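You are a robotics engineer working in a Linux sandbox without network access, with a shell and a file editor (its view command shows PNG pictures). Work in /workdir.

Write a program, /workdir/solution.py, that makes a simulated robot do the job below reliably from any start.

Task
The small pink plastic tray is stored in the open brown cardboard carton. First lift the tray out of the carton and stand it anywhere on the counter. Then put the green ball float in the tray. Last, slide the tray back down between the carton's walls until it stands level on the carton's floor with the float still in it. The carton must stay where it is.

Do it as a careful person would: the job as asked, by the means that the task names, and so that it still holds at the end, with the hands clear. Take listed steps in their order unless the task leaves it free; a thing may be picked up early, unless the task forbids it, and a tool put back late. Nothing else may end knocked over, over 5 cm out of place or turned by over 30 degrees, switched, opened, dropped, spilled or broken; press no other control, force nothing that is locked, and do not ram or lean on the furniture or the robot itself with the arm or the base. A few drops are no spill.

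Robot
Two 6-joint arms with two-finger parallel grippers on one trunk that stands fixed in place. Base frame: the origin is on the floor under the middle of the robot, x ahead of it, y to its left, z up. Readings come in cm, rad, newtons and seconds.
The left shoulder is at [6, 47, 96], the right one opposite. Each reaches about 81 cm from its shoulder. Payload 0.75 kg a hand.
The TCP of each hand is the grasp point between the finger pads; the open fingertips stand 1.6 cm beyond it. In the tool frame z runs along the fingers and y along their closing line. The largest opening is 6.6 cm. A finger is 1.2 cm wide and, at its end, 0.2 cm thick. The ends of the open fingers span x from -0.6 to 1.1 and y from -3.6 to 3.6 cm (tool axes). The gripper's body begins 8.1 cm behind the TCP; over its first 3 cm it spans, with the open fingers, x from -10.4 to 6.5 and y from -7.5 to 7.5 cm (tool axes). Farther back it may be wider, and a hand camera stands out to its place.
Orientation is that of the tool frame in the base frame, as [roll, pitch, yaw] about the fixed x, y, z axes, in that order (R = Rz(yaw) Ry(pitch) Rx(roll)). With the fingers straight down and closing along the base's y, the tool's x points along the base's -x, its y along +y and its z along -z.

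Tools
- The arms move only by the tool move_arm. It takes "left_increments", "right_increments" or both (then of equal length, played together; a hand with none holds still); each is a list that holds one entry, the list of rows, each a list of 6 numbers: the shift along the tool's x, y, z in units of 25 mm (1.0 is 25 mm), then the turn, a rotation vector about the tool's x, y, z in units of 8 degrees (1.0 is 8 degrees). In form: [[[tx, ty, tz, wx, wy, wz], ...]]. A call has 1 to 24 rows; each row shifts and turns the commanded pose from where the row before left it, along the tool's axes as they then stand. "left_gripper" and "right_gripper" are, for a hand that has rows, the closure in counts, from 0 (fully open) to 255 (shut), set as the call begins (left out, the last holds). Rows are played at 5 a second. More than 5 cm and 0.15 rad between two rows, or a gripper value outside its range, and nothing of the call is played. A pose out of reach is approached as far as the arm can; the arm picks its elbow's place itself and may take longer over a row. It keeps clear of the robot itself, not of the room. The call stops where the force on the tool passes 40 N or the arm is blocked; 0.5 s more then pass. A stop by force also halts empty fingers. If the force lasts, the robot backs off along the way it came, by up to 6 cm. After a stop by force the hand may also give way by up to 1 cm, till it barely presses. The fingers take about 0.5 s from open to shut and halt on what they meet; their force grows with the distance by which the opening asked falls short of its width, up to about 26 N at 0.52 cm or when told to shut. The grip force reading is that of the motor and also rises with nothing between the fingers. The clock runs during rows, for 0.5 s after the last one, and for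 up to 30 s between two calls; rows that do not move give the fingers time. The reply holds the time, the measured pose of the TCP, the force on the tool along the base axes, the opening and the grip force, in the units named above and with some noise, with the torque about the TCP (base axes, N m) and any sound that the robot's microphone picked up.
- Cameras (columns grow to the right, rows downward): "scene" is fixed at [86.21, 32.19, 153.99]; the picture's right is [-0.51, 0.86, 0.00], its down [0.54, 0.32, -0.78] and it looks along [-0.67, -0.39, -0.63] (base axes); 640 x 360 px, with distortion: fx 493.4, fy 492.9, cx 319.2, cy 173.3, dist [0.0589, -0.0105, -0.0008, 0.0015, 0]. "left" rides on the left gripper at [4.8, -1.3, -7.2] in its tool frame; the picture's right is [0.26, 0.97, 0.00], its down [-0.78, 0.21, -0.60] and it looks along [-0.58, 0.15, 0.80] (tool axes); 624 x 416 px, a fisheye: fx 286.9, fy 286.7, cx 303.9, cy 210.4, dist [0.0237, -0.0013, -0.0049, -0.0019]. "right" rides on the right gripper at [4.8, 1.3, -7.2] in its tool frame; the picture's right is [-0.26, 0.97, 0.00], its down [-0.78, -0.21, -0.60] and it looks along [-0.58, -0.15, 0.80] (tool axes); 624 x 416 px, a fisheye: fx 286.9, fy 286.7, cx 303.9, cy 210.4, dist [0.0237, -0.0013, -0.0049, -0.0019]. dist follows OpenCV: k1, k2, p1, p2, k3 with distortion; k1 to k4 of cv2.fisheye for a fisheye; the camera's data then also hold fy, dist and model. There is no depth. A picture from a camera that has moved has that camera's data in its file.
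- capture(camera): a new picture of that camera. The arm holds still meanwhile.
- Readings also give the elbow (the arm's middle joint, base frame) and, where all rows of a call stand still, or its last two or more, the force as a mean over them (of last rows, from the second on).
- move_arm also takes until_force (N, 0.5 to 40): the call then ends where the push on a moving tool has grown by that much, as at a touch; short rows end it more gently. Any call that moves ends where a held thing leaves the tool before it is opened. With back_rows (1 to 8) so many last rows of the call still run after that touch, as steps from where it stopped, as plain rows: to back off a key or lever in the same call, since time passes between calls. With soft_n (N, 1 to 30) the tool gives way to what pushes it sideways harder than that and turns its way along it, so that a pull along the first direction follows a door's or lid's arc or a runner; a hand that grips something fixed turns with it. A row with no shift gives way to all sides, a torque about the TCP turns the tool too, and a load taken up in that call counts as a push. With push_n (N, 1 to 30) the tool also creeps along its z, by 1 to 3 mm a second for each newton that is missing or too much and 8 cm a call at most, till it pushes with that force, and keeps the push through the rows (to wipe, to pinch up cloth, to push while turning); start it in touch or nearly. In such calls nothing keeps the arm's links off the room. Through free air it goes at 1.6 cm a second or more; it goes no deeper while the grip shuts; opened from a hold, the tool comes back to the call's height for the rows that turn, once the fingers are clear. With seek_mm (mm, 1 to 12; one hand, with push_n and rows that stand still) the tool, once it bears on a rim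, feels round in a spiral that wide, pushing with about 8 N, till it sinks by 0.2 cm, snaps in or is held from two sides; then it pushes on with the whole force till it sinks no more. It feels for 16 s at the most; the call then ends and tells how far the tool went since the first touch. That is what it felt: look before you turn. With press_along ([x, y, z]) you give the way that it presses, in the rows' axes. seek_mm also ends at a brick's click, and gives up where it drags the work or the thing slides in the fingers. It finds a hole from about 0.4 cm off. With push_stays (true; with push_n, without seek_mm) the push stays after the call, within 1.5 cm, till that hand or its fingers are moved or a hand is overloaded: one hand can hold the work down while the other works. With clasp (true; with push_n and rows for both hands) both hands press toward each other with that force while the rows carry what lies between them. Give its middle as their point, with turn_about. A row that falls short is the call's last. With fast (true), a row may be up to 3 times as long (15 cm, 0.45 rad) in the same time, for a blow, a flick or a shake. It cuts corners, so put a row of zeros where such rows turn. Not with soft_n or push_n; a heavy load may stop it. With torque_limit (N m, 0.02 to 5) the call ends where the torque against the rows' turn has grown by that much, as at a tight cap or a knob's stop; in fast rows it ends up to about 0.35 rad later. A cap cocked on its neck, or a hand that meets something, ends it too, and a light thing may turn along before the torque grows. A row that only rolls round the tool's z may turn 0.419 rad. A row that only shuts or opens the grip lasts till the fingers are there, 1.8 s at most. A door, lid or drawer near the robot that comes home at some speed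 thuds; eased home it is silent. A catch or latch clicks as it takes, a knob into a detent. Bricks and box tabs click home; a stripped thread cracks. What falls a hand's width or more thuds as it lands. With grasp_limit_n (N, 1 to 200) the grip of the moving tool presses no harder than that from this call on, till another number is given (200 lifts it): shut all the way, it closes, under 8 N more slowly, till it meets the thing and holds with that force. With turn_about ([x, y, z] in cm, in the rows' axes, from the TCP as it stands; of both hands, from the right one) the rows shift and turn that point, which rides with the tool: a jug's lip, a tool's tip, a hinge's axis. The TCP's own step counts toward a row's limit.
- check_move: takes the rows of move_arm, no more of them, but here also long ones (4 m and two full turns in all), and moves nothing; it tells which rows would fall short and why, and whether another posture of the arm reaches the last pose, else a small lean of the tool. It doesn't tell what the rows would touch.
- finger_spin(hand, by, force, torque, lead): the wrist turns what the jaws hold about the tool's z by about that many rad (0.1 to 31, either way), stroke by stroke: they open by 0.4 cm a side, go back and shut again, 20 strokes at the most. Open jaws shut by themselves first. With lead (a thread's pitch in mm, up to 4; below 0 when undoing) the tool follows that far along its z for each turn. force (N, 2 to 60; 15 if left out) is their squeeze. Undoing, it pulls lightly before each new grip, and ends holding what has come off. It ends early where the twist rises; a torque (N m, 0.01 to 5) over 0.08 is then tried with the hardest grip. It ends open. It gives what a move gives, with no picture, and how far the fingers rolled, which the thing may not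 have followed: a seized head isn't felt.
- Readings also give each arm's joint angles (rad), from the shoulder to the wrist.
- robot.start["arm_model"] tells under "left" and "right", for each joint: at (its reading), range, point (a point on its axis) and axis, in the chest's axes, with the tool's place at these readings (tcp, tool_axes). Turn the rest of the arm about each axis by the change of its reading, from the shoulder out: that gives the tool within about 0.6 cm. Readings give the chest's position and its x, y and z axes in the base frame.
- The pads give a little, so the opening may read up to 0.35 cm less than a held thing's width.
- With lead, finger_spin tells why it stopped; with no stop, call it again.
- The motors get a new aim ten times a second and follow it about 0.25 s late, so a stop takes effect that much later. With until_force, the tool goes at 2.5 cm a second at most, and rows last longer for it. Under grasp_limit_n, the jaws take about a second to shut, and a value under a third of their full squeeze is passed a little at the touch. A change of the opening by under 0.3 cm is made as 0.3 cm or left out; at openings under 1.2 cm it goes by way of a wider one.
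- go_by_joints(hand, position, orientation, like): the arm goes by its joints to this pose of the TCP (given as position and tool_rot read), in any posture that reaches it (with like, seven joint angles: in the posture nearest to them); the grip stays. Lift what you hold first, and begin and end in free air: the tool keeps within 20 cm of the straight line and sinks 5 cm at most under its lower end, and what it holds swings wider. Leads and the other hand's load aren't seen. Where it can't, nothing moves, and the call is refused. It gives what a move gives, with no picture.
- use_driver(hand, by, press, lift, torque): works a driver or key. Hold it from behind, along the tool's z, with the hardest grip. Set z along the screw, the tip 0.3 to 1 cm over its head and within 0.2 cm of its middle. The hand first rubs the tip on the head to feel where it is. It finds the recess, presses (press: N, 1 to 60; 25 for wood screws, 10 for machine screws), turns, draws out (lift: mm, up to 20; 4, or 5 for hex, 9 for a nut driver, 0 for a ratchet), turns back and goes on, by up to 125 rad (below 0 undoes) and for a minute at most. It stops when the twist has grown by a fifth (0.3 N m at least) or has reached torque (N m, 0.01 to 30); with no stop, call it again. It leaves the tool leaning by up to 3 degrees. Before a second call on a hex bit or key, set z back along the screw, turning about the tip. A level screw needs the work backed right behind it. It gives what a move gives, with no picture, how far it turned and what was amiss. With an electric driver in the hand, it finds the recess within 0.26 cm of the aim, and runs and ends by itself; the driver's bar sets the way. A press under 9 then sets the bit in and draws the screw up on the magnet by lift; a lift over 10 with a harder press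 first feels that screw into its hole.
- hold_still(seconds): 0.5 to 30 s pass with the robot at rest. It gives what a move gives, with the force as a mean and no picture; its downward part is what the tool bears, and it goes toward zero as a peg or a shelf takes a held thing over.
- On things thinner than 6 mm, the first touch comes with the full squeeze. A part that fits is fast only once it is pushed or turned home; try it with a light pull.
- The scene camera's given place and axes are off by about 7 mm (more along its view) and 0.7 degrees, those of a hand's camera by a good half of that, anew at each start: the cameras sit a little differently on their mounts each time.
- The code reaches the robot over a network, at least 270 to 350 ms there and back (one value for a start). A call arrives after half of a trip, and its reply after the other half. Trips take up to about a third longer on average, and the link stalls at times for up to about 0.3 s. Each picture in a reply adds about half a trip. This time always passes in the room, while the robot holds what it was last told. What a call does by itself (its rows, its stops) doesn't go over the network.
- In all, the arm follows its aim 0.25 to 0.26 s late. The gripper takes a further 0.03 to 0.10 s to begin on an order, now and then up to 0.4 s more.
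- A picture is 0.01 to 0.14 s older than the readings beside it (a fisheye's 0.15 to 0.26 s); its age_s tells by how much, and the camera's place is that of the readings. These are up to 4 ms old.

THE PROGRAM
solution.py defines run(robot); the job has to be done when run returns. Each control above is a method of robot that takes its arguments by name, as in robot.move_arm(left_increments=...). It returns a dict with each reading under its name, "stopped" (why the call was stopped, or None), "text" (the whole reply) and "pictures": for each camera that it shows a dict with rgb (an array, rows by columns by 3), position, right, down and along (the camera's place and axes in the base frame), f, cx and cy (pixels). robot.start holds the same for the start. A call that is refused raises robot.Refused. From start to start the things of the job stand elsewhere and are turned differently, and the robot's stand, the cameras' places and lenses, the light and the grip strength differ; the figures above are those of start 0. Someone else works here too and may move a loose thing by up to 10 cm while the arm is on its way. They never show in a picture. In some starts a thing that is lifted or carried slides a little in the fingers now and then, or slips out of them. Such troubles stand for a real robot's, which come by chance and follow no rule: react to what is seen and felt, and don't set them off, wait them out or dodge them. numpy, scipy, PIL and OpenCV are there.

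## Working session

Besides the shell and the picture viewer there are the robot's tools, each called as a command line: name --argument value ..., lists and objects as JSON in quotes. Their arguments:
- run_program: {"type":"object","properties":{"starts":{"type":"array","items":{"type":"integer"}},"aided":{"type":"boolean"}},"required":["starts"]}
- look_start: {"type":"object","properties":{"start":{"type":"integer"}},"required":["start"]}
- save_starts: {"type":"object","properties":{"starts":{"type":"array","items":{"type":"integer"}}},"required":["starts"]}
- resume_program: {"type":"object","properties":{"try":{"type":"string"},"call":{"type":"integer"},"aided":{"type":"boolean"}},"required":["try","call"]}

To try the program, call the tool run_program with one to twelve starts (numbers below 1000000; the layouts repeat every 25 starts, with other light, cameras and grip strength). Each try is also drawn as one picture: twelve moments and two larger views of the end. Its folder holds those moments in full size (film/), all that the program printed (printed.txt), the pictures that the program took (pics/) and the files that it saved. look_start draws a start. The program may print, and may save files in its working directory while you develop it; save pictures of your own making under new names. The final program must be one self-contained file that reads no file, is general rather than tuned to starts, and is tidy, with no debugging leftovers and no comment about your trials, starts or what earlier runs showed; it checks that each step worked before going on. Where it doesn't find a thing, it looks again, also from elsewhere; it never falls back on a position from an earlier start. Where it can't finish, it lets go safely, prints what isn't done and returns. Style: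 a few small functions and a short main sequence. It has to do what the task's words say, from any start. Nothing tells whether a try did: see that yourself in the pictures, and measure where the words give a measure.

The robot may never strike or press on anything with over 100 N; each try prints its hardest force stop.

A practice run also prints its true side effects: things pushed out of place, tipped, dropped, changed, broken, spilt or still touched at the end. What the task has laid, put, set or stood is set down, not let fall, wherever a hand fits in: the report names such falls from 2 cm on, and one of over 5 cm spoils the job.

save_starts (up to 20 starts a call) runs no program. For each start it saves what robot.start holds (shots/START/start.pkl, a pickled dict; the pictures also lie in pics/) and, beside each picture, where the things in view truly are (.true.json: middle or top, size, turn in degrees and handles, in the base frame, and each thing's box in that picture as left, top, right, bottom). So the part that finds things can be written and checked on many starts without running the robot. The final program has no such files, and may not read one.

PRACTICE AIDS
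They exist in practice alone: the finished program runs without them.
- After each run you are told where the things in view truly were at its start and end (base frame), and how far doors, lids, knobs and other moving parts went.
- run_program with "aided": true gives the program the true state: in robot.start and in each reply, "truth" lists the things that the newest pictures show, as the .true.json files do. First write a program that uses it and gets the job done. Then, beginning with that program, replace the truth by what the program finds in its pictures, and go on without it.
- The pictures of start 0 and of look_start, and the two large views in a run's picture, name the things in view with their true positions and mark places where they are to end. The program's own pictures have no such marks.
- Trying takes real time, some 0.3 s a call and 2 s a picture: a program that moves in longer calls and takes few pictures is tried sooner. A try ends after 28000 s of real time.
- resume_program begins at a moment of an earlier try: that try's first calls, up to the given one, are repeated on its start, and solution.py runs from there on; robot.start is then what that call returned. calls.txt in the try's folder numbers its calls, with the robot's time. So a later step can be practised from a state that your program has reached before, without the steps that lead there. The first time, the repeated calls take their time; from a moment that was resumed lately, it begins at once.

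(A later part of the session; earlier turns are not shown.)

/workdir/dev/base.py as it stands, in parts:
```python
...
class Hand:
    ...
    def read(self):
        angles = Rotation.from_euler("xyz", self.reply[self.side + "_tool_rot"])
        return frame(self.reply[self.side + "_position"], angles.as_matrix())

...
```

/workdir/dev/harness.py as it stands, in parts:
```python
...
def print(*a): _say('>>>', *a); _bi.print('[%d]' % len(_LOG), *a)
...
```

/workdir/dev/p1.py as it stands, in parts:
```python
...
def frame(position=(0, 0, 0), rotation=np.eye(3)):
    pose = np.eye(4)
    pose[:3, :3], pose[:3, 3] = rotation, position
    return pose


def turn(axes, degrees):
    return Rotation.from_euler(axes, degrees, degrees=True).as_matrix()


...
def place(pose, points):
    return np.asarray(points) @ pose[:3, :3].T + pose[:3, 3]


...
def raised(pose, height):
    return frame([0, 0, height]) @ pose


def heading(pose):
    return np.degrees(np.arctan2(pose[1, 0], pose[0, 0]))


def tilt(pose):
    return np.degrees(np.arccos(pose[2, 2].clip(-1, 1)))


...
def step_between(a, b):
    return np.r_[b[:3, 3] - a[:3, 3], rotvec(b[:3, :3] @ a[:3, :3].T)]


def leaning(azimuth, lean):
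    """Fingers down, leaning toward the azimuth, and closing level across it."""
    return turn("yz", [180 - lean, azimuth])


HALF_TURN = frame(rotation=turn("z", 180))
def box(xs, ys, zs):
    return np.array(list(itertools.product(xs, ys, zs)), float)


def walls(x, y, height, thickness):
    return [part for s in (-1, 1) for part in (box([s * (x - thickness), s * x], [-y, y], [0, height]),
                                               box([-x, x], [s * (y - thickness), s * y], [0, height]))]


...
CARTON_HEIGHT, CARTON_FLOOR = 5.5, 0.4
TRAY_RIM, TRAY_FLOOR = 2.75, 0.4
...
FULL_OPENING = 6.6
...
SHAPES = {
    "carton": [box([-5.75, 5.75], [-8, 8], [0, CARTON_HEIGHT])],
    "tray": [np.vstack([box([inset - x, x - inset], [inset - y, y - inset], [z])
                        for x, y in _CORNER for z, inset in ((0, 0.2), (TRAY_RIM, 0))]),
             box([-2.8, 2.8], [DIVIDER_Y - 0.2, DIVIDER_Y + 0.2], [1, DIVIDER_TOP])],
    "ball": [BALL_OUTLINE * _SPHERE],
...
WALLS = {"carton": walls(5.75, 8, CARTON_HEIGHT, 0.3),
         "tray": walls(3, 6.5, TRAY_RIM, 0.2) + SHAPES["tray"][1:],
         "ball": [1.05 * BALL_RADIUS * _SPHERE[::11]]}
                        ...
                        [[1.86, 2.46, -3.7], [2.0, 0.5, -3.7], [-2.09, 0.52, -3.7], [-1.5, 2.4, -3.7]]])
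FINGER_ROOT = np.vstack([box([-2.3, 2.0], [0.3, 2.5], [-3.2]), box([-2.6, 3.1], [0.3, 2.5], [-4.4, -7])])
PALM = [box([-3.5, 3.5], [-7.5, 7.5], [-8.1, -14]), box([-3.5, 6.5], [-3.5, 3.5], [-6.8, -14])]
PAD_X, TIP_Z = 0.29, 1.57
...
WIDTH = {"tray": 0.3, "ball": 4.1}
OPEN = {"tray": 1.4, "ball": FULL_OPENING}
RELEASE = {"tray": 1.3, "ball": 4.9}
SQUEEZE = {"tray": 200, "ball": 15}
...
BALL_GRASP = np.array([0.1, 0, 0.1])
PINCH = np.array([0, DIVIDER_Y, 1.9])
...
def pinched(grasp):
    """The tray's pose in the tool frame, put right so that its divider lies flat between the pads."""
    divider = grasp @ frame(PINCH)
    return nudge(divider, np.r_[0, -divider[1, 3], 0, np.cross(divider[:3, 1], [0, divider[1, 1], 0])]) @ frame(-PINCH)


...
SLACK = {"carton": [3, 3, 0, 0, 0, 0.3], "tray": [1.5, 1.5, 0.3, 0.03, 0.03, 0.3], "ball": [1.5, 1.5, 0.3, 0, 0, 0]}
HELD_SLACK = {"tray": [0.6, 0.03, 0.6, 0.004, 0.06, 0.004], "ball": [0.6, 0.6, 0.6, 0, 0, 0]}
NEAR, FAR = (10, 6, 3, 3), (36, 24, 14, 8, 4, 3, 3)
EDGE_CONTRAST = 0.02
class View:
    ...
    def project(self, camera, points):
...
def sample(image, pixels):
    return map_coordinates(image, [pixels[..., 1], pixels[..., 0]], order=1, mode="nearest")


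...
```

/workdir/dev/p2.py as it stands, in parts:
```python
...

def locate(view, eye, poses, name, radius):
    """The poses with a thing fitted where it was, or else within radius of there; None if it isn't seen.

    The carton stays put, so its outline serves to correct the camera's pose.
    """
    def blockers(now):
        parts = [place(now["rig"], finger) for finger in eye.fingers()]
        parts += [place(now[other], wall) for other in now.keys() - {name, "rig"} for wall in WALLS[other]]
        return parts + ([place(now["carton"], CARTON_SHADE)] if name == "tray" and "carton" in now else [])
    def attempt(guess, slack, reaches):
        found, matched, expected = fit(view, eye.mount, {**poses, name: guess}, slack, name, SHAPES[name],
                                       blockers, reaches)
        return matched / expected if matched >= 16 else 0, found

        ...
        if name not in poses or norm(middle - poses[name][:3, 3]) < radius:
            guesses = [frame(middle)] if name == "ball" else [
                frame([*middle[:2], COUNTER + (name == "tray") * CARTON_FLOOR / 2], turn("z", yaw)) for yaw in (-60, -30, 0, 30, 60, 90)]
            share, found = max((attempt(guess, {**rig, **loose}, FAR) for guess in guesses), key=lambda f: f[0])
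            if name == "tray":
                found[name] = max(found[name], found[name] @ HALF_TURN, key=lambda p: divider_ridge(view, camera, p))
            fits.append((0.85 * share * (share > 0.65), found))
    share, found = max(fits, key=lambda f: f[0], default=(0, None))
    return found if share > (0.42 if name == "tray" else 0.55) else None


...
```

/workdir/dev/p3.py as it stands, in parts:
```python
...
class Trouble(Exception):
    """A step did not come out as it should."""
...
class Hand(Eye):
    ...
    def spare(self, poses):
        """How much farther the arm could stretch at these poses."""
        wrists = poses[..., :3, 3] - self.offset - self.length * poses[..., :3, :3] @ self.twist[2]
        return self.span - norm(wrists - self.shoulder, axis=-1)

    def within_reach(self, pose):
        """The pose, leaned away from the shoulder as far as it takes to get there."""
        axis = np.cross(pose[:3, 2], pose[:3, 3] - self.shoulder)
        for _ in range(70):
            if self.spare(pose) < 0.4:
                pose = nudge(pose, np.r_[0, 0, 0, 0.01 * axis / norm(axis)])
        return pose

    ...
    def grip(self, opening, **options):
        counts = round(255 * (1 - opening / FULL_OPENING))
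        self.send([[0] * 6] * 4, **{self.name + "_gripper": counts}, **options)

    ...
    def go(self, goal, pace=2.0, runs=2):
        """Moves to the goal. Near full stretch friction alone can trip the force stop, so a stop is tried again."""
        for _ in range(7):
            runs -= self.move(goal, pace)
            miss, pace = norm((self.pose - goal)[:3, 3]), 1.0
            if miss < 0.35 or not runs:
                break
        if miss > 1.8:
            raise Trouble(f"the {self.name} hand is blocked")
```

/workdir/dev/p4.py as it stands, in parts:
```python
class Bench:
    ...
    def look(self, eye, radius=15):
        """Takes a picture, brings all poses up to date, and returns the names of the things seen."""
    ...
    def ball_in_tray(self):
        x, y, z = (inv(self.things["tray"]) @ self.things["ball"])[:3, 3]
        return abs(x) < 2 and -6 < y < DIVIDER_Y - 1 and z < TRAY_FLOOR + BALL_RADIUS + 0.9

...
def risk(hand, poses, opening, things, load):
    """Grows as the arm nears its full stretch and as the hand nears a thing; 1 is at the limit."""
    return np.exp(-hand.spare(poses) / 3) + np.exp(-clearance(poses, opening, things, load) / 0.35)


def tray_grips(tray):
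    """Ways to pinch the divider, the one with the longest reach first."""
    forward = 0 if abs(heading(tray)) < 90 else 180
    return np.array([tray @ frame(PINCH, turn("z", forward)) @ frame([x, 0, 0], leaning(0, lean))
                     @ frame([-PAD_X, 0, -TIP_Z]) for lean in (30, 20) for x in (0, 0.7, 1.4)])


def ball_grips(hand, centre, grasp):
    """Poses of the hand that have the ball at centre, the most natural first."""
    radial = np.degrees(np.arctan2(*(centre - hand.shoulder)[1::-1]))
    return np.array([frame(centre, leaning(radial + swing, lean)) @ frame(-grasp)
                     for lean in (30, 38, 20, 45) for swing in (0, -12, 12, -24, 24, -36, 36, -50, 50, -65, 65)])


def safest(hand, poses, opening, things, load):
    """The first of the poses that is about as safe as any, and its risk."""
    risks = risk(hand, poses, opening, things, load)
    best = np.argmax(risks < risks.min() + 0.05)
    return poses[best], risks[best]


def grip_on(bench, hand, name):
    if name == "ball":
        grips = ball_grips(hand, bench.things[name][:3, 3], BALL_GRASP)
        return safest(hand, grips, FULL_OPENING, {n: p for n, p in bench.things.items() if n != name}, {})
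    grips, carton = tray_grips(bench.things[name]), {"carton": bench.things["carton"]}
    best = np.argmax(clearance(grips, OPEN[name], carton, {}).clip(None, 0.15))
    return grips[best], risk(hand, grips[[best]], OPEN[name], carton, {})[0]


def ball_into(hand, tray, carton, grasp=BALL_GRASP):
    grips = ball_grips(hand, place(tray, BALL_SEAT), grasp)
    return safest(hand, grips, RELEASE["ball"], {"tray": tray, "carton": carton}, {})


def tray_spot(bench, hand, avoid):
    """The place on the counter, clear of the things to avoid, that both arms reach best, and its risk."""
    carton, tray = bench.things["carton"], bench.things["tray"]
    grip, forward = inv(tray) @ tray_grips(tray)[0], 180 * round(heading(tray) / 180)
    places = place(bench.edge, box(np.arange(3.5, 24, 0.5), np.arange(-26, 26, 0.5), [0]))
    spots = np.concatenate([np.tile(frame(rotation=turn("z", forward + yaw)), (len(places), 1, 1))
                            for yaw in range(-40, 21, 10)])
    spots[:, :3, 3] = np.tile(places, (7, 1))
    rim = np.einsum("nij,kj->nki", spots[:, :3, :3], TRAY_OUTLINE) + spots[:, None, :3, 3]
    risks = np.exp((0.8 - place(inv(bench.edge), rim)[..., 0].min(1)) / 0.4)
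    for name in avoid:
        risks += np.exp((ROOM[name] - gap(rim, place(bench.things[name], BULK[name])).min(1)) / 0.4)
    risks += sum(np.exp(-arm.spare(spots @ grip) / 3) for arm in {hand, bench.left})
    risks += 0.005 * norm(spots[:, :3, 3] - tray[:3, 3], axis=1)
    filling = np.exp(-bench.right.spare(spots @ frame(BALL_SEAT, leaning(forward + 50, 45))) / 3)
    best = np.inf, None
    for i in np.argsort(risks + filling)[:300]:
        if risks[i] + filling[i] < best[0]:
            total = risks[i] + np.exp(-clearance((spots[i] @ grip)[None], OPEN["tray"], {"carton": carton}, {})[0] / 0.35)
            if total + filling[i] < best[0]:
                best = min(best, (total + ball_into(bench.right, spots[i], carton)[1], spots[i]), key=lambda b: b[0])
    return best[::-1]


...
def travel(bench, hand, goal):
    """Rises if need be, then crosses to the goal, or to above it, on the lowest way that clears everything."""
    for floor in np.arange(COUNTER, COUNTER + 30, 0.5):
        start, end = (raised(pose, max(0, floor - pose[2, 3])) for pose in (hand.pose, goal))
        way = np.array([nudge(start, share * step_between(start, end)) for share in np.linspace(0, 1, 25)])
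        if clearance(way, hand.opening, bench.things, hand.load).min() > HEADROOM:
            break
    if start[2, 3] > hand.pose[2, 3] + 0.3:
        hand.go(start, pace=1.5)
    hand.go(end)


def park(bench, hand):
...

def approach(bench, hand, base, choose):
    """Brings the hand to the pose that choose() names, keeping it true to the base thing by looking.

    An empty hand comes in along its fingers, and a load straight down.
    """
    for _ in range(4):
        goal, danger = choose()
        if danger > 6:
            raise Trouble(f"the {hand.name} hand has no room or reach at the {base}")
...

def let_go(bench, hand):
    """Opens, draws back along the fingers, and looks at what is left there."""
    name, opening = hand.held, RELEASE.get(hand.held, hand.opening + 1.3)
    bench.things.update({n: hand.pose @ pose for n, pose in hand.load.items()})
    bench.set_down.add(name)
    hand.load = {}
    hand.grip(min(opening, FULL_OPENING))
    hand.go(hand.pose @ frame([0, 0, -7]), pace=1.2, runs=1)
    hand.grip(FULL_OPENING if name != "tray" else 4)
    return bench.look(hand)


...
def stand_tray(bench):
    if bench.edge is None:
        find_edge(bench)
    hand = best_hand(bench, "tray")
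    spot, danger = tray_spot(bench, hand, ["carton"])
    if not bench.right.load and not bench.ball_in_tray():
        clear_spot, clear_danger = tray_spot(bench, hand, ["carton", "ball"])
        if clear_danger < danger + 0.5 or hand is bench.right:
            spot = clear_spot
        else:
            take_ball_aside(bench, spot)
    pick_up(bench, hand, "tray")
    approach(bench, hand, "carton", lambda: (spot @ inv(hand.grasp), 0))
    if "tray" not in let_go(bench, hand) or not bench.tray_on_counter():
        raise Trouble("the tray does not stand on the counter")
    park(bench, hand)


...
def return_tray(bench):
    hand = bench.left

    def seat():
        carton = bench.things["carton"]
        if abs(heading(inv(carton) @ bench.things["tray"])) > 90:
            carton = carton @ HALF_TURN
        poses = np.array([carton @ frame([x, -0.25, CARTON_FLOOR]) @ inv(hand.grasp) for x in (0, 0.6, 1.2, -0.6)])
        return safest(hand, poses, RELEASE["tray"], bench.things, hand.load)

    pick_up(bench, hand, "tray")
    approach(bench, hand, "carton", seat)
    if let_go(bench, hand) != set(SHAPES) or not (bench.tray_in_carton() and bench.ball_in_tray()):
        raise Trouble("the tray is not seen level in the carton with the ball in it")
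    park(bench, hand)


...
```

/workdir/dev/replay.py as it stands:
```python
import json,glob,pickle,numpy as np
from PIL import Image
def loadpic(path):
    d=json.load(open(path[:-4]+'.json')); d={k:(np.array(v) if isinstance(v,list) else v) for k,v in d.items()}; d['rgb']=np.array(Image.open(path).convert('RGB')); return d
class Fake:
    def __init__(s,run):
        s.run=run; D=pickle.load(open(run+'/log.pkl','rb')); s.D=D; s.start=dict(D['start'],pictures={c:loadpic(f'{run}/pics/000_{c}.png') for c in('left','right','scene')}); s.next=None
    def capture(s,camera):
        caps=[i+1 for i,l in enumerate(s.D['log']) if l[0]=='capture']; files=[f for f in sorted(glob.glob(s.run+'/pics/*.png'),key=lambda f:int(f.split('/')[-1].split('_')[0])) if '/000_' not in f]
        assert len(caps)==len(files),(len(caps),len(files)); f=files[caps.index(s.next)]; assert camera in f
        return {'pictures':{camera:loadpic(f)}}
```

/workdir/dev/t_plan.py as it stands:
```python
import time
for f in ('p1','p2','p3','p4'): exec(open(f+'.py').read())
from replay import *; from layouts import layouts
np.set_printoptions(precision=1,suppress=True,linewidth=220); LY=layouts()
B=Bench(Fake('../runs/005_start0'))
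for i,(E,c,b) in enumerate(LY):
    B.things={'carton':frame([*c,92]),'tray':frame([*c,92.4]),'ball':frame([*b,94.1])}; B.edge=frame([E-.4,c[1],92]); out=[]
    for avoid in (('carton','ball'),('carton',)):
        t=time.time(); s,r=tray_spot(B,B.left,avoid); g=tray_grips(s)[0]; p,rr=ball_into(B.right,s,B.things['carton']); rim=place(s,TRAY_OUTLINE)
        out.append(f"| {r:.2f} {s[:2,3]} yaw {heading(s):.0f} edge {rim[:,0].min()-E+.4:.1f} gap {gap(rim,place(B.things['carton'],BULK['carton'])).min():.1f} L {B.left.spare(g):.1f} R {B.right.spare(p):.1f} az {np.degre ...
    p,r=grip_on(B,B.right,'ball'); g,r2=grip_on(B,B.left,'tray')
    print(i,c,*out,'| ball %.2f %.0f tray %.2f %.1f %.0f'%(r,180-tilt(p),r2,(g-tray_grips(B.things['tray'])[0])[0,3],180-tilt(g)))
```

```bash
cd /workdir/dev; python - <<'E'
s=open('p1.py').read()
s=s.replace('[0.6, 0.03, 0.6, 0.004, 0.06, 0.004]','[0.6, 0.03, 0.6, 0.004, 0.01, 0.004]')
s=s.replace('''FINGER_ROOT = np.vstack([box([-2.3, 2.0], [0.3, 2.5], [-3.2]), box([-2.6, 3.1], [0.3, 2.5], [-4.4, -7])])''',
'''FINGER_ROOT = np.vstack([box([-2.5, x], [0.3, 2.5], [z]) for x, z in ((1.9, -3.2), (2.65, -4.4), (3.1, -5.3), (3.1, -7))])''')
s=s.replace('''walls(3, 6.5, TRAY_RIM, 0.2) + SHAPES["tray"][1:],''','''walls(3, 6.5, TRAY_RIM, 0.2) + SHAPES["tray"][1:] + [box([-2.8, 2.8], [-6.3, 6.3], [0, 0.2])],''')
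s=s.replace('''NEAR, FAR =''','''FEWEST_POINTS, LEAST_SHARE = {"carton": 16, "tray": 16, "ball": 10}, {"carton": 0.55, "tray": 0.42, "ball": 0.55}
NEAR, FAR =''')
open('p1.py','w').write(s)
s=open('p2.py').read()
s=s.replace('matched >= 16','matched >= FEWEST_POINTS[name]').replace('(0.42 if name == "tray" else 0.55)','LEAST_SHARE[name]')
s=s.replace('''def locate(''','''def green_in_tray(view, camera, tray):
    """Whether some of the ball shows in the tray, however much of it the fingers hide."""
    pixels = view.project(camera, place(tray, box(np.arange(-2, 2.1, 0.5), np.arange(-6, 4, 0.5), [TRAY_RIM])))
    return sample(view.patches["ball"], pixels).sum() >= 3


def locate(''')
open('p2.py','w').write(s)
s=open('p3.py').read()
s=s.replace('self.spare(pose) < 0.4','self.spare(pose) < 1')
s=s.replace('''            if miss < 0.35 or not runs:
''','''            if miss < 0.35 or runs < (miss < 1.8):
''')
open('p3.py','w').write(s)
s=open('p4.py').read()
a=s.index('def tray_grips'); b=s.index('def ball_grips')
s=s[:a]+'''def tray_grips(tray, leans=(30, 22, 38), shifts=(0, 0.7, 1.4)):
    """Ways to pinch the divider, in the tray's frame."""
    divider = frame(PINCH, turn("z", 180 * round(heading(tray) / 180)))
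    return np.array([divider @ frame([shift, 0, 0], leaning(0, lean)) @ frame([-PAD_X, 0, -TIP_Z])
                     for lean in leans for shift in shifts])


'''+s[b:]
a=s.index('def grip_on'); b=s.index('def ball_into')
s=s[:a]+'''def grip_on(bench, hand, name, *destinations):
    """The safest pose from which to take a thing, and its risk. A grip on the tray also suits its destination."""
    pose = bench.things[name]
    if name == "ball":
        grips = ball_grips(hand, pose[:3, 3], BALL_GRASP)
        return safest(hand, grips, FULL_OPENING, {n: p for n, p in bench.things.items() if n != name}, {})
    grips, carton = tray_grips(pose), {"carton": bench.things["carton"]}
    risks = sum(risk(hand, where @ grips, OPEN[name], carton, {}) for where in (pose, *destinations))
    return pose @ grips[risks.argmin()], risks.min()


def seat_in_carton(bench, shift):
    carton = bench.things["carton"]
    if abs(heading(inv(carton) @ bench.things["tray"])) > 90:
        carton = carton @ HALF_TURN
    return frame([shift, 0, 0]) @ carton @ frame([0, -0.25, CARTON_FLOOR])


'''+s[b:]
s=s.replace("inv(tray) @ tray_grips(tray)[0], 180","tray_grips(tray)[0], 180")
a=s.index('def approach'); b=s.index('def let_go')
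s=s[:a]+'''def line_up(bench, hand, base, relation, offset, tolerance):
    """Looks and corrects until the hand stands offset from its goal. Returns the goal, or None if that has jumped."""
    for _ in range(4):
        if base not in bench.look(hand) and base != "carton":
            raise Trouble(f"the {base} is not where it was")
        if len(hand.load) > 1 and not green_in_tray(bench.view, hand.pose @ hand.mount, bench.things["tray"]):
            raise Trouble("the ball has left the tray")
        goal = bench.things[base] @ relation @ inv(hand.grasp)
        miss = step_between(hand.within_reach(frame(offset) @ goal), hand.pose)
        aside = norm(np.cross(miss[:3], offset)) / norm(offset) + 4 * norm(miss[3:] * [0.5, 0.5, 1])
        if aside < tolerance:
            return goal
        if aside > 3:
            break
        hand.go(frame(offset) @ goal)
        tolerance += 0.15
    hand.go(frame(offset * max(0, 6 / norm(offset) - 1)) @ hand.pose)
    return None


def approach(bench, hand, base, choose, tolerance=0.45):
    """Brings the hand to the pose that choose() names, keeping it true to the base thing by looking.

    An empty hand comes in along its fingers, and a load straight down.
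    """
    for _ in range(4):
        goal, danger = choose()
        if danger > 6:
            raise Trouble(f"the {hand.name} hand has no room or reach at the {base}")
        way, legs = (np.array([0, 0, 1]), [2.5, 1.2, -0.3]) if hand.load else (-goal[:3, 2], [9, 3.5, 0])
        relation = inv(bench.things[base]) @ goal @ hand.grasp
        offset = (travel(bench, hand, frame(way * legs[0]) @ goal) - goal)[:3, 3]
        for leg in legs[1:]:
            goal, offset = line_up(bench, hand, base, relation, offset, tolerance), way * leg
            if goal is None:
                break
            hand.go(frame(offset) @ goal, pace=1.0, runs=1 if leg < 0 else 2)
        else:
            return
    raise Trouble(f"the {hand.name} hand does not settle at the {base}")


def pick_up(bench, hand, name, *destinations):
    hand.grip(OPEN[name])
    approach(bench, hand, name, lambda: grip_on(bench, hand, name, *destinations))
    hand.grip(0, grasp_limit_n=SQUEEZE[name])
    if not 0.5 * WIDTH[name] < hand.opening < WIDTH[name] + 0.4:
        raise Trouble(f"the fingers missed the {name}")
    names = [name] + ["ball"] * int(name == "tray" and bench.ball_in_tray())
    hand.load, hand.origin = {n: inv(hand.pose) @ bench.things[n] for n in names}, bench.things[name]
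    if name == "tray":
        hand.load[name] = pinched(hand.grasp)
    bench.set_down.discard(name)
    hand.go(raised(hand.pose, 2), pace=0.8, runs=1)
    bench.look(hand)


'''+s[b:]
s=s.replace('''    hand.go(end)
''','''    hand.go(end)
    return end
''')
s=s.replace('''    pick_up(bench, hand, "tray")
    approach(bench, hand, "carton", lambda: (spot @ inv(hand.grasp), 0))''','''    pick_up(bench, hand, "tray", spot)
    approach(bench, hand, "carton", lambda: (spot @ inv(hand.grasp), 0), tolerance=0.8)''')
a=s.index('    def seat():'); b=s.index('    approach(bench, hand, "carton", seat)')
s=s[:a]+'''    def seat():
        poses = np.array([seat_in_carton(bench, shift) @ inv(hand.grasp) for shift in (0, 0.5, 1)])
        return safest(hand, poses, RELEASE["tray"], bench.things, hand.load)

    pick_up(bench, hand, "tray", seat_in_carton(bench, 0.5))
'''+s[b:]
open('p4.py','w').write(s)
E
sed -i 's/g=tray_grips(s)\[0\]/g=s@inv(B.things["tray"])@grip_on(B,B.left,"tray",s)[0]/; s/g,r2=grip_on(B,B.left,.tray.)/g,r2=grip_on(B,B.left,"tray",s)/; s/(g-tray_grips(B.things\[.tray.\])\[0\])\[0,3\]/place(g,[PAD_X,0,TIP_Z])[0]-c[0]/' t_plan.py
cat >> t_plan.py <<'E'
    c0=B.things['tray']; B.things['tray']=s; g,r2=grip_on(B,B.left,'tray',seat_in_carton(B,.5)); print('      back: risk %.2f shift %.1f lean %.0f spare %.1f'%(r2,place(inv(s)@g,[PAD_X,0,TIP_Z])[0],180-tilt(g),B.left.spare(g)))
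E
python t_plan.py | cut -d'|' -f1,3,4 | paste - - 
```

```text
0 [45.9, 12.0] | 0.65 [43.1 -5.5] yaw -10 edge 1.9 gap 2.6 L 5.3 R 6.2 az -18 lean 20 cl 0.9 t0.9 | ball 0.03 38 tray 0.62 1.4 38	      back: risk 0.44 shift 0.7 lean 38 spare 5.7
1 [45.9, 7.0] | 0.25 [33.6 -2. ] yaw 0 edge 3.5 gap 3.5 L 8.5 R 8.9 az -8 lean 20 cl 0.9 t2.5 | ball 0.02 30 tray 0.26 0.0 22	      back: risk 0.26 shift -0.0 lean 30 spare 9.9
2 [49.9, 12.0] | 0.38 [38.6  0. ] yaw 10 edge 2.4 gap 2.8 L 7.2 R 8.1 az 4 lean 30 cl 0.7 t2.8 | ball 0.06 45 tray 0.28 0.0 22	      back: risk 0.28 shift -0.0 lean 30 spare 8.4
3 [50.3, 2.0] | 0.40 [37.1 -1.5] yaw 0 edge 2.0 gap 4.4 L 10.0 R 6.7 az -11 lean 20 cl 0.7 t1.8 | ball 0.03 30 tray 0.57 1.4 38	      back: risk 0.41 shift 0.7 lean 38 spare 10.3
4 [40.1, 12.0] | 0.46 [39.1 -6. ] yaw -10 edge 2.9 gap 3.1 L 3.6 R 10.4 az -15 lean 30 cl 0.6 t2.1 | ball 0.04 30 tray 0.47 0.0 22	      back: risk 0.37 shift 0.0 lean 30 spare 5.5
5 [42.9, 12.0] | 0.66 [43.1 -6. ] yaw -10 edge 1.9 gap 3.1 L 4.9 R 6.6 az -18 lean 20 cl 0.9 t1.8 | ball 0.03 38 tray 0.64 1.4 38	      back: risk 0.46 shift 0.7 lean 38 spare 5.3
6 [45.9, 12.0] | 0.65 [43.1 -5.5] yaw -10 edge 1.9 gap 2.6 L 5.3 R 6.2 az -18 lean 20 cl 0.9 t1.4 | ball 0.03 38 tray 0.62 1.4 38	      back: risk 0.44 shift 0.7 lean 38 spare 5.7
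7 [42.1, 12.0] | 0.46 [39.1 -6. ] yaw -10 edge 2.9 gap 3.1 L 3.6 R 10.4 az -15 lean 30 cl 0.6 t1.9 | ball 0.05 30 tray 0.47 0.0 22	      back: risk 0.35 shift 0.7 lean 38 spare 7.0
8 [44.1, 12.0] | 0.66 [43.6 -6. ] yaw -10 edge 2.4 gap 3.1 L 4.6 R 6.3 az -19 lean 20 cl 0.8 t1.3 | ball 0.05 45 tray 0.65 1.4 38	      back: risk 0.46 shift 0.7 lean 38 spare 5.1
9 [37.0, 17.0] | 0.40 [38.6 -1. ] yaw 10 edge 2.4 gap 3.1 L 6.4 R 8.9 az 3 lean 30 cl 0.7 t1.6 | ball 0.05 38 tray 0.27 0.0 22	      back: risk 0.27 shift 0.0 lean 22 spare 6.4
10 [38.9, 7.0] | 0.57 [ 34.1 -10.5] yaw -10 edge 2.9 gap 2.6 L 4.4 R 15.2 az -14 lean 20 cl 0.7 t1.5 | ball 0.01 30 tray 0.65 1.4 38	      back: risk 0.46 shift 0.7 lean 38 spare 4.8
11 [44.5, 7.0] | 1.38 [42.1 -9.5] yaw 0 edge 2.0 gap 2.0 L 1.3 R 13.0 az -5 lean 30 cl 0.7 t1.4 | ball 0.02 30 tray 1.18 0.7 38	      back: risk 0.95 shift 0.7 lean 38 spare 1.3
12 [46.9, 7.0] | 1.37 [ 43.1 -10. ] yaw -10 edge 1.9 gap 2.1 L 1.9 R 10.7 az -6 lean 20 cl 0.6 t0.4 | ball 0.05 38 tray 1.07 0.7 38	      back: risk 0.84 shift 0.7 lean 38 spare 1.9
13 [44.0, 12.0] | 0.45 [39.1 -6. ] yaw -10 edge 2.9 gap 3.1 L 3.6 R 10.4 az -15 lean 30 cl 0.6 t1.3 | ball 0.05 38 tray 0.47 0.0 22	      back: risk 0.35 shift 0.7 lean 38 spare 7.0
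14 [36.2, 12.0] | 0.71 [39.6 -5.5] yaw -10 edge 3.4 gap 2.6 L 3.7 R 9.7 az -15 lean 30 cl 0.6 t1.8 | ball 0.03 30 tray 0.46 0.0 22	      back: risk 0.46 shift -0.0 lean 22 spare 3.7
15 [37.2, 12.0] | 0.48 [39.1 -6.5] yaw -10 edge 2.9 gap 3.6 L 3.1 R 10.7 az -15 lean 30 cl 0.7 t1.2 | ball 0.02 30 tray 0.52 0.0 22	      back: risk 0.38 shift 0.7 lean 38 spare 6.6
16 [36.5, 17.0] | 0.41 [39.1 -1. ] yaw 10 edge 2.9 gap 3.1 L 6.1 R 8.6 az 3 lean 30 cl 0.6 t1.3 | ball 0.06 38 tray 0.28 0.0 22	      back: risk 0.28 shift 0.0 lean 22 spare 6.1
17 [48.0, 12.0] | 0.63 [43.6 -5.5] yaw -10 edge 2.4 gap 2.6 L 5.0 R 5.9 az -18 lean 20 cl 0.9 t0.9 | ball 0.06 38 tray 0.61 1.4 38	      back: risk 0.42 shift 0.7 lean 38 spare 5.5
18 [49.5, 12.0] | 0.39 [38.6  0. ] yaw 10 edge 2.4 gap 2.6 L 7.2 R 8.1 az 4 lean 30 cl 0.7 t2.4 | ball 0.09 38 tray 0.28 0.0 22	      back: risk 0.28 shift -0.0 lean 30 spare 8.4
19 [46.4, 12.0] | 0.64 [43.1 -5.5] yaw -10 edge 1.9 gap 2.6 L 5.3 R 6.2 az -18 lean 20 cl 0.9 t1.0 | ball 0.06 45 tray 0.62 1.4 38	      back: risk 0.42 shift 0.7 lean 38 spare 5.7
20 [41.1, 12.0] | 0.67 [42.6 -5. ] yaw 0 edge 2.5 gap 2.5 L 4.7 R 9.6 az -2 lean 30 cl 0.6 t1.0 | ball 0.05 30 tray 0.65 1.4 38	      back: risk 0.48 shift 0.7 lean 38 spare 5.0
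21 [45.9, 12.0] | 0.26 [33.6 -2. ] yaw 0 edge 3.5 gap 3.5 L 8.5 R 8.9 az -8 lean 20 cl 0.9 t2.0 | ball 0.06 38 tray 0.23 0.0 22	      back: risk 0.23 shift -0.0 lean 22 spare 8.5
22 [44.9, 7.0] | 1.38 [42.1 -9.5] yaw 0 edge 2.0 gap 2.0 L 1.3 R 13.0 az -5 lean 30 cl 0.7 t1.2 | ball 0.02 30 tray 1.17 0.7 38	      back: risk 0.94 shift 0.7 lean 38 spare 1.3
23 [38.3, 7.0] | 1.48 [49.6 -1. ] yaw -10 edge 13.4 gap 2.2 L 1.7 R 1.6 az 10 lean 20 cl 0.3 t2.7 | ball 0.00 30 tray 0.73 0.0 22	      back: risk 0.54 shift 0.7 lean 30 spare 3.6
24 [48.8, 12.0] | 0.63 [43.6 -5.5] yaw -10 edge 2.4 gap 2.6 L 5.0 R 5.9 az -18 lean 20 cl 0.9 t1.5 | ball 0.05 38 tray 0.61 1.4 38	      back: risk 0.42 shift 0.7 lean 38 spare 5.5
```

```bash
cd /workdir/dev; wc -l p1.py p2.py p3.py p4.py harness.py; cat p1.py p2.py
```

```text
  279 p1.py
   80 p2.py
  133 p3.py
  342 p4.py
   61 harness.py
  895 total
"""Lift the tray out of the carton, put the ball float in it, and put it back.

Lengths are in cm. A pose is a 4 x 4 matrix in the base frame. The joint
readings miss the true hand by degrees, so every picture of a hand camera is
used to fit the hand and the things together, by their outlines.
"""
import functools
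import itertools

import cv2
import numpy as np
from numpy.linalg import inv, norm
from scipy.ndimage import gaussian_filter, gaussian_filter1d, map_coordinates
from scipy.spatial import ConvexHull
from scipy.spatial.transform import Rotation


# ---------------------------------------------------------------- geometry

def frame(position=(0, 0, 0), rotation=np.eye(3)):
    pose = np.eye(4)
    pose[:3, :3], pose[:3, 3] = rotation, position
    return pose


def turn(axes, degrees):
    return Rotation.from_euler(axes, degrees, degrees=True).as_matrix()


def rotvec(rotation):
    return Rotation.from_matrix(rotation).as_rotvec()


def place(pose, points):
    return np.asarray(points) @ pose[:3, :3].T + pose[:3, 3]


def nudge(pose, step):
    """The pose shifted by step[:3] and turned about its origin by step[3:]."""
    return frame(pose[:3, 3] + step[:3], cv2.Rodrigues(np.array(step[3:], float))[0] @ pose[:3, :3])


def raised(pose, height):
    return frame([0, 0, height]) @ pose


def heading(pose):
    return np.degrees(np.arctan2(pose[1, 0], pose[0, 0]))


def tilt(pose):
    return np.degrees(np.arccos(pose[2, 2].clip(-1, 1)))


def levelled(pose):
    return frame(pose[:3, 3], turn("z", heading(pose)))


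def step_between(a, b):
    return np.r_[b[:3, 3] - a[:3, 3], rotvec(b[:3, :3] @ a[:3, :3].T)]


def leaning(azimuth, lean):
    """Fingers down, leaning toward the azimuth, and closing level across it."""
    return turn("yz", [180 - lean, azimuth])


HALF_TURN = frame(rotation=turn("z", 180))


def box(xs, ys, zs):
    return np.array(list(itertools.product(xs, ys, zs)), float)


def walls(x, y, height, thickness):
    return [part for s in (-1, 1) for part in (box([s * (x - thickness), s * x], [-y, y], [0, height]),
                                               box([-x, x], [s * (y - thickness), s * y], [0, height]))]


def ring(x, y, z, step):
    """Points round a level rectangle."""
    xs, ys = (np.linspace(-half, half, round(2 * half / step) + 1) for half in (x, y))
    return np.vstack([box(xs, [-y, y], [z]), box([-x, x], ys, [z])])


def gap(points, part):
    """About how far the points lie outside a convex part."""
    planes, flat = np.unique(ConvexHull(part).equations.round(4), axis=0), points.reshape(-1, 3)
    return functools.reduce(np.maximum, (flat @ plane[:3] + plane[3] for plane in planes)).reshape(points.shape[:-1])


# ------------------------------------------------------------------ shapes
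# Each shape is a list of convex parts. The tray's and the carton's origin is
# the middle of the underside, with y along the length.

COUNTER = 92.0
CARTON_HEIGHT, CARTON_FLOOR = 5.5, 0.4
TRAY_RIM, TRAY_FLOOR = 2.75, 0.4
DIVIDER_Y, DIVIDER_TOP = 4.33, 3.6
BALL_RADIUS, BALL_OUTLINE = 2.1, 2.18
FULL_OPENING = 6.6
JOINT_PLAY = np.radians([0.15, 1.05, 0, 0.5, 0.3, 0.3, 0.3])

_CORNER = [(2.43 + 0.6 * np.cos(a), 5.93 + 0.6 * np.sin(a)) for a in np.radians([0, 30, 60, 90])]
_SPHERE = np.vstack([turn("yz", [a, b])[:, 2] for a in range(3, 180, 6) for b in range(a, a + 360, 12)])
SHAPES = {
    "carton": [box([-5.75, 5.75], [-8, 8], [0, CARTON_HEIGHT])],
    "tray": [np.vstack([box([inset - x, x - inset], [inset - y, y - inset], [z])
                        for x, y in _CORNER for z, inset in ((0, 0.2), (TRAY_RIM, 0))]),
             box([-2.8, 2.8], [DIVIDER_Y - 0.2, DIVIDER_Y + 0.2], [1, DIVIDER_TOP])],
    "ball": [BALL_OUTLINE * _SPHERE],
}
WALLS = {"carton": walls(5.75, 8, CARTON_HEIGHT, 0.3),
         "tray": walls(3, 6.5, TRAY_RIM, 0.2) + SHAPES["tray"][1:] + [box([-2.8, 2.8], [-6.3, 6.3], [0, 0.2])],
         "ball": [1.05 * BALL_RADIUS * _SPHERE[::11]]}
CARTON_SHADE = box([-5, 5], [-7.5, 7.5], [0, 2.4])
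FINGER_TIP = np.vstack([box([-0.2, 0.77], [0, 0.25], [1.57]),
                        [[1.86, 2.46, -3.7], [2.0, 0.5, -3.7], [-2.09, 0.52, -3.7], [-1.5, 2.4, -3.7]]])
FINGER_ROOT = np.vstack([box([-2.5, x], [0.3, 2.5], [z]) for x, z in ((1.9, -3.2), (2.65, -4.4), (3.1, -5.3), (3.1, -7))])
PALM = [box([-3.5, 3.5], [-7.5, 7.5], [-8.1, -14]), box([-3.5, 6.5], [-3.5, 3.5], [-6.8, -14])]
PAD_X, TIP_Z = 0.29, 1.57

# For keeping clear: each thing as one convex bulk, and as points on its walls.
BULK = {"carton": SHAPES["carton"][0], "tray": box([-3, 3], [-6.5, 6.5], [0, TRAY_RIM]), "ball": WALLS["ball"][0]}
SKIN = {"carton": np.vstack([ring(5.6, 7.85, z, 0.5) for z in (2, 4, CARTON_HEIGHT)]), "ball": BULK["ball"],
        "tray": np.vstack([ring(2.85, 6.35, TRAY_RIM, 0.3), box(np.arange(-2.8, 2.9, 0.4), [DIVIDER_Y], [DIVIDER_TOP])])}
TRAY_OUTLINE = ring(3, 6.5, 2, 1.5)

# For gripping: the width between the pads, the openings before and after, and the squeeze in newtons.
WIDTH = {"tray": 0.3, "ball": 4.1}
OPEN = {"tray": 1.4, "ball": FULL_OPENING}
RELEASE = {"tray": 1.3, "ball": 4.9}
SQUEEZE = {"tray": 200, "ball": 15}
ROOM = {"carton": 1.0, "ball": 2.2}
HEADROOM, ROUNDS = 1.4, 8
BALL_GRASP = np.array([0.1, 0, 0.1])
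PINCH = np.array([0, DIVIDER_Y, 1.9])
BALL_SEAT = [0, -2, TRAY_FLOOR + BALL_RADIUS]


def finger_pair(part, opening):
    return [(part + [0, opening / 2, 0]) * [1, side, 1] for side in (-1, 1)]


def pinched(grasp):
    """The tray's pose in the tool frame, put right so that its divider lies flat between the pads."""
    divider = grasp @ frame(PINCH)
    return nudge(divider, np.r_[0, -divider[1, 3], 0, np.cross(divider[:3, 1], [0, divider[1, 1], 0])]) @ frame(-PINCH)


# ------------------------------------------------------------------ seeing
# How far each thing's pose may be off, and how many pixels to search in each round of a fit.
SLACK = {"carton": [3, 3, 0, 0, 0, 0.3], "tray": [1.5, 1.5, 0.3, 0.03, 0.03, 0.3], "ball": [1.5, 1.5, 0.3, 0, 0, 0]}
HELD_SLACK = {"tray": [0.6, 0.03, 0.6, 0.004, 0.01, 0.004], "ball": [0.6, 0.6, 0.6, 0, 0, 0]}
FEWEST_POINTS, LEAST_SHARE = {"carton": 16, "tray": 16, "ball": 10}, {"carton": 0.55, "tray": 0.42, "ball": 0.55}
NEAR, FAR = (10, 6, 3, 3), (36, 24, 14, 8, 4, 3, 3)
EDGE_CONTRAST = 0.02


class View:
    """A picture, its lens, and how strongly each pixel has each thing's colour."""

    def __init__(self, picture):
        self.lens = picture
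        axes = np.column_stack([picture[k] for k in ("right", "down", "along")])
        self.pose = frame(picture["position"], Rotation.from_matrix(axes).as_matrix())
        rgb = picture["rgb"].astype(np.float32)
        top = rgb.max(2)
        grey = rgb[(top > 70) & (top < 250) & (rgb.min(2) > 0.72 * top)]
        self.rgb = rgb / np.median(grey / grey.mean(1, keepdims=True), 0)
        r, g, b = self.rgb.transpose(2, 0, 1)
        pink, green = ((r + b) / 2 - g).clip(0), (g - np.maximum(r, b)).clip(0)
        brown = 60 * np.log((np.minimum(r, 1.3 * g) + 20) / (b + 20)).clip(0)
        dark = -40 * np.log(self.rgb.mean(2) + 60)
        self.colour = {"tray": pink, "ball": g - (r + b) / 2, "carton": brown, "fingers": dark}
        self.patches = {"tray": pink > 0.15 * (top + 20), "ball": green > 0.25 * (top + 20)}
        self.patches["carton"] = self.patches["tray"] | (brown > 12)

    def project(self, camera, points):
        p, k = place(inv(camera), points), self.lens["dist"]
        if self.lens["model"] == "fisheye":
            off_axis = norm(p[:, :2], axis=1, keepdims=True) + 1e-9
            angle = np.arctan2(off_axis, p[:, 2:]).clip(0, 1.5)
            xy = p[:, :2] / off_axis * angle * np.polyval([*k[::-1], 1], angle ** 2)
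        else:
            xy = (p[:, :2] / p[:, 2:].clip(1)).clip(-1.5, 1.5)
            r2 = (xy ** 2).sum(1, keepdims=True)
            xy = (xy * (np.polyval([k[4], k[1], k[0], 1], r2) + 2 * (xy @ k[[3, 2]])[:, None])
                  + r2 * k[[3, 2]])
        return xy * [self.lens["f"], self.lens["fy"]] + [self.lens["cx"], self.lens["cy"]]

    def covers(self, pixels):
        inside = ((pixels > 3) & (pixels < np.array(self.rgb.shape[1::-1]) - 4)).all(1)
        if self.lens["model"] == "fisheye":
            inside &= norm(pixels - [self.lens["cx"], self.lens["cy"]], axis=1) < 1.04 * self.lens["f"]
        return inside


def sample(image, pixels):
    return map_coordinates(image, [pixels[..., 1], pixels[..., 0]], order=1, mode="nearest")


def hidden(eye, points, part, margin, depth=1.0):
    """Which sight lines meet the convex part, up to depth times their length."""
    planes = ConvexHull(part).equations
    start, slope = planes[:, :3] @ eye + planes[:, 3] - margin, (points - eye) @ planes[:, :3].T
    t = -start / np.where(abs(slope) < 1e-9, 1e-9, slope)
    return np.where(slope < 0, t, 0).max(1, initial=0) < np.where(slope >= 0, t, depth).min(1, initial=depth)


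def outline(eye, part, per_radian):
    """Points along a convex part's outline as seen from eye, with tangents and outward normals."""
    corners = np.vstack([eye, part])
    hull = ConvexHull(corners)
    found = [np.empty((0, 9))]
    for facet, plane in zip(hull.simplices, hull.equations):
        if 0 in facet:
            a, b = corners[facet[facet > 0]]
            count = int(np.ceil(per_radian * norm((a - eye) / norm(a - eye) - (b - eye) / norm(b - eye))))
            found += [np.r_[a + (b - a) * (i + 0.5) / count, b - a, plane[:3]] for i in range(count)]
    return np.hsplit(np.vstack(found), 3)


def find_edges(view, camera, colour, parts, blockers, reach):
    """Visible outline points, their normals in the picture, and where the colour ends along these."""
    eye, found = camera[:3, 3], []
    for part in parts:
        points, tangents, normals = outline(eye, part, view.lens["f"] / 3)
        keep = view.covers(view.project(camera, points))
        for other in parts:
            if other is not part:
                keep &= ~hidden(eye, points, other, 0.03, depth=9)
        for blocker in blockers:
            keep &= ~hidden(eye, points, blocker, 0.15)
        found.append(np.hstack([points, tangents, normals])[keep])
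    points, tangents, normals = np.hsplit(np.vstack(found), 3)
    pixels = view.project(camera, points)
    across = (view.project(camera, points + 1e-3 * tangents) - pixels) @ [[0, 1], [-1, 0]]
    across *= (across * (view.project(camera, points + 1e-2 * normals) - pixels)).sum(1, keepdims=True)
    across /= norm(across, axis=1, keepdims=True) + 1e-30
    steps = np.arange(-reach - 2, reach + 2.1, 0.5)
    profile = sample(colour, pixels[:, None] + steps[:, None] * across[:, None])
    fall = -2 * gaussian_filter1d(profile, 2, order=1, mode="nearest")
    best = fall[:, 4:-4].argmax(1) + 4
    before, peak, after = (fall[np.arange(len(best)), best + i] for i in (-1, 0, 1))
    shift = steps[best] + 0.25 * np.clip((after - before) / (2 * peak - before - after + 1e-9), -1, 1)
    return points, across, pixels + shift[:, None] * across, peak > 2.5


def fit(view, mount, poses, slack, name, parts, blockers, reaches):
    """Moves the poses until a shape's outline lies on the picture's edges.

    poses["rig"] carries the camera at mount. slack tells how far a pose may
    be off along and about its own axes, and blockers(poses) what can hide the shape.
    Returns the poses, and how many outline points match and should be in sight.
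    """
    spread = np.concatenate(list(slack.values()))

    def posed(x):
        steps = (x * spread).reshape(-1, 6)
        return {**poses, **{key: poses[key] @ nudge(np.eye(4), step) for key, step in zip(slack, steps)}}

    def misses(x):
        now = posed(x)
        return ((view.project(now["rig"] @ mount, place(now[name], points)) - edges) * across).sum(1)

    x = np.zeros(len(spread))
    for reach in reaches:
        now = posed(x)
        points, across, edges, strong = find_edges(view, now["rig"] @ mount, view.colour[name],
                                                   [place(now[name], part) for part in parts], blockers(now), reach)
        points = place(inv(now[name]), points)
        miss, step = misses(x), np.zeros(len(x))
        slope = np.array([misses(x + 1e-3 * e) - miss for e in np.eye(len(x))]).T / 1e-3
        for scale in reach * np.array([1, 0.5, 0.25, 0.25]):
            weighted = slope.T * strong / (1 + ((miss + slope @ step) / scale) ** 2) ** 2 / max(1, reach / 5) ** 2
            step = -np.linalg.solve(weighted @ slope + np.eye(len(x)), weighted @ miss + x)
        x += step
    return posed(x), int((strong & (abs(misses(x)) < 1.5)).sum()), len(points)


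def colour_patches(view, camera, name):
    """Where on the counter the patches of a thing's colour and rough size lie."""
    grid = box(np.arange(15, 90, 0.4), np.arange(-70, 70, 0.4), [COUNTER + BALL_RADIUS])
    pixels = view.project(camera, grid)
    mask = (view.covers(pixels) & sample(view.patches[name], pixels)).reshape(-1, 350).astype(np.uint8)
    count, labels = cv2.connectedComponents(cv2.morphologyEx(mask, cv2.MORPH_CLOSE, np.ones((3, 3))))
    footprint = np.ptp(SHAPES[name][0], axis=0)[:2].prod() / 0.4 ** 2
    patches = [grid[labels.ravel() == i] for i in range(1, count)]
    return [(p.min(0) + p.max(0)) / 2 for p in patches if 0.15 * footprint < len(p) < 4 * footprint]


def divider_ridge(view, camera, tray):
    """How clearly a bright ridge runs where this pose has the divider's top."""
    lines = box(np.linspace(-2, 2, 15), DIVIDER_Y + np.arange(-0.8, 0.81, 0.1), [DIVIDER_TOP])
    pixels = view.project(camera, place(tray, lines))
    profile = np.median(np.log(sample(view.rgb[..., 0], pixels) + 20).reshape(15, -1), axis=0)
    return (profile[5:-5] - np.maximum(profile[:-10], profile[10:])).max() * view.covers(pixels).all()


def green_in_tray(view, camera, tray):
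    """Whether some of the ball shows in the tray, however much of it the fingers hide."""
    pixels = view.project(camera, place(tray, box(np.arange(-2, 2.1, 0.5), np.arange(-6, 4, 0.5), [TRAY_RIM])))
    return sample(view.patches["ball"], pixels).sum() >= 3


def locate(view, eye, poses, name, radius):
    """The poses with a thing fitted where it was, or else within radius of there; None if it isn't seen.

    The carton stays put, so its outline serves to correct the camera's pose.
    """
    def blockers(now):
        parts = [place(now["rig"], finger) for finger in eye.fingers()]
        parts += [place(now[other], wall) for other in now.keys() - {name, "rig"} for wall in WALLS[other]]
        return parts + ([place(now["carton"], CARTON_SHADE)] if name == "tray" and "carton" in now else [])

    def attempt(guess, slack, reaches):
        found, matched, expected = fit(view, eye.mount, {**poses, name: guess}, slack, name, SHAPES[name],
                                       blockers, reaches)
        return matched / expected if matched >= FEWEST_POINTS[name] else 0, found

    rig = {"rig": eye.slack} if name == "carton" else {}
    loose = {name: (HELD_SLACK if name in eye.load else SLACK)[name]}
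    camera, fits = poses["rig"] @ eye.mount, []
    for reaches in (NEAR, FAR) if name in poses else ():
        fits.append(attempt(poses[name], rig or loose, reaches))
        if fits[-1][0] > 0.85:
            return fits[-1][1]
    for middle in colour_patches(view, camera, name) if name not in eye.load else ():
        if name not in poses or norm(middle - poses[name][:3, 3]) < radius:
            guesses = [frame(middle)] if name == "ball" else [
                frame([*middle[:2], COUNTER + (name == "tray") * CARTON_FLOOR / 2], turn("z", yaw)) for yaw in (-60, -30, 0, 30, 60, 90)]
            share, found = max((attempt(guess, {**rig, **loose}, FAR) for guess in guesses), key=lambda f: f[0])
            if name == "tray":
                found[name] = max(found[name], found[name] @ HALF_TURN, key=lambda p: divider_ridge(view, camera, p))
            fits.append((0.85 * share * (share > 0.65), found))
    share, found = max(fits, key=lambda f: f[0], default=(0, None))
    return found if share > LEAST_SHARE[name] else None


def counter_edge(view, hand, carton):
    """The first long line on the robot's side of the carton, as a frame whose x points onto the counter."""
    camera, depths, grey = hand.pose @ hand.mount, np.arange(-2, -24, -0.2), np.log(view.rgb.mean(2) + 20)
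    blockers = [place(hand.pose, part) for part in hand.fingers()] + [place(carton, 1.15 * BULK["carton"])]

    def contrast(line):
        points = place(line, box(depths, np.arange(-25, 25, 0.5), [0]))
        pixels = view.project(camera, points)
        change = abs(gaussian_filter(sample(grey, pixels).reshape(len(depths), -1), (1, 2), order=(1, 0)))
        change[~view.covers(pixels).reshape(change.shape)] = 1
        clear = ~np.any([hidden(camera[:3, 3], points, part, 0.2) for part in blockers], 0).reshape(change.shape)
        return np.array([np.sort(row[keep])[keep.sum() // 3] if keep.sum() > 30 else 0
                         for row, keep in zip(change, clear)])

    lines = [frame(carton[:3, 3], turn("z", angle)) for angle in range(-10, 11)]
    contrasts = np.array([np.append(contrast(line)[:-1], 1) for line in lines])
    first = np.argmax(contrasts.max(0) > 1.4 * EDGE_CONTRAST)
    best = contrasts[:, first:first + 12].max(1).argmax()
    return lines[best] @ frame([depths[np.argmax(contrasts[best] > EDGE_CONTRAST)], 0, 0])
```

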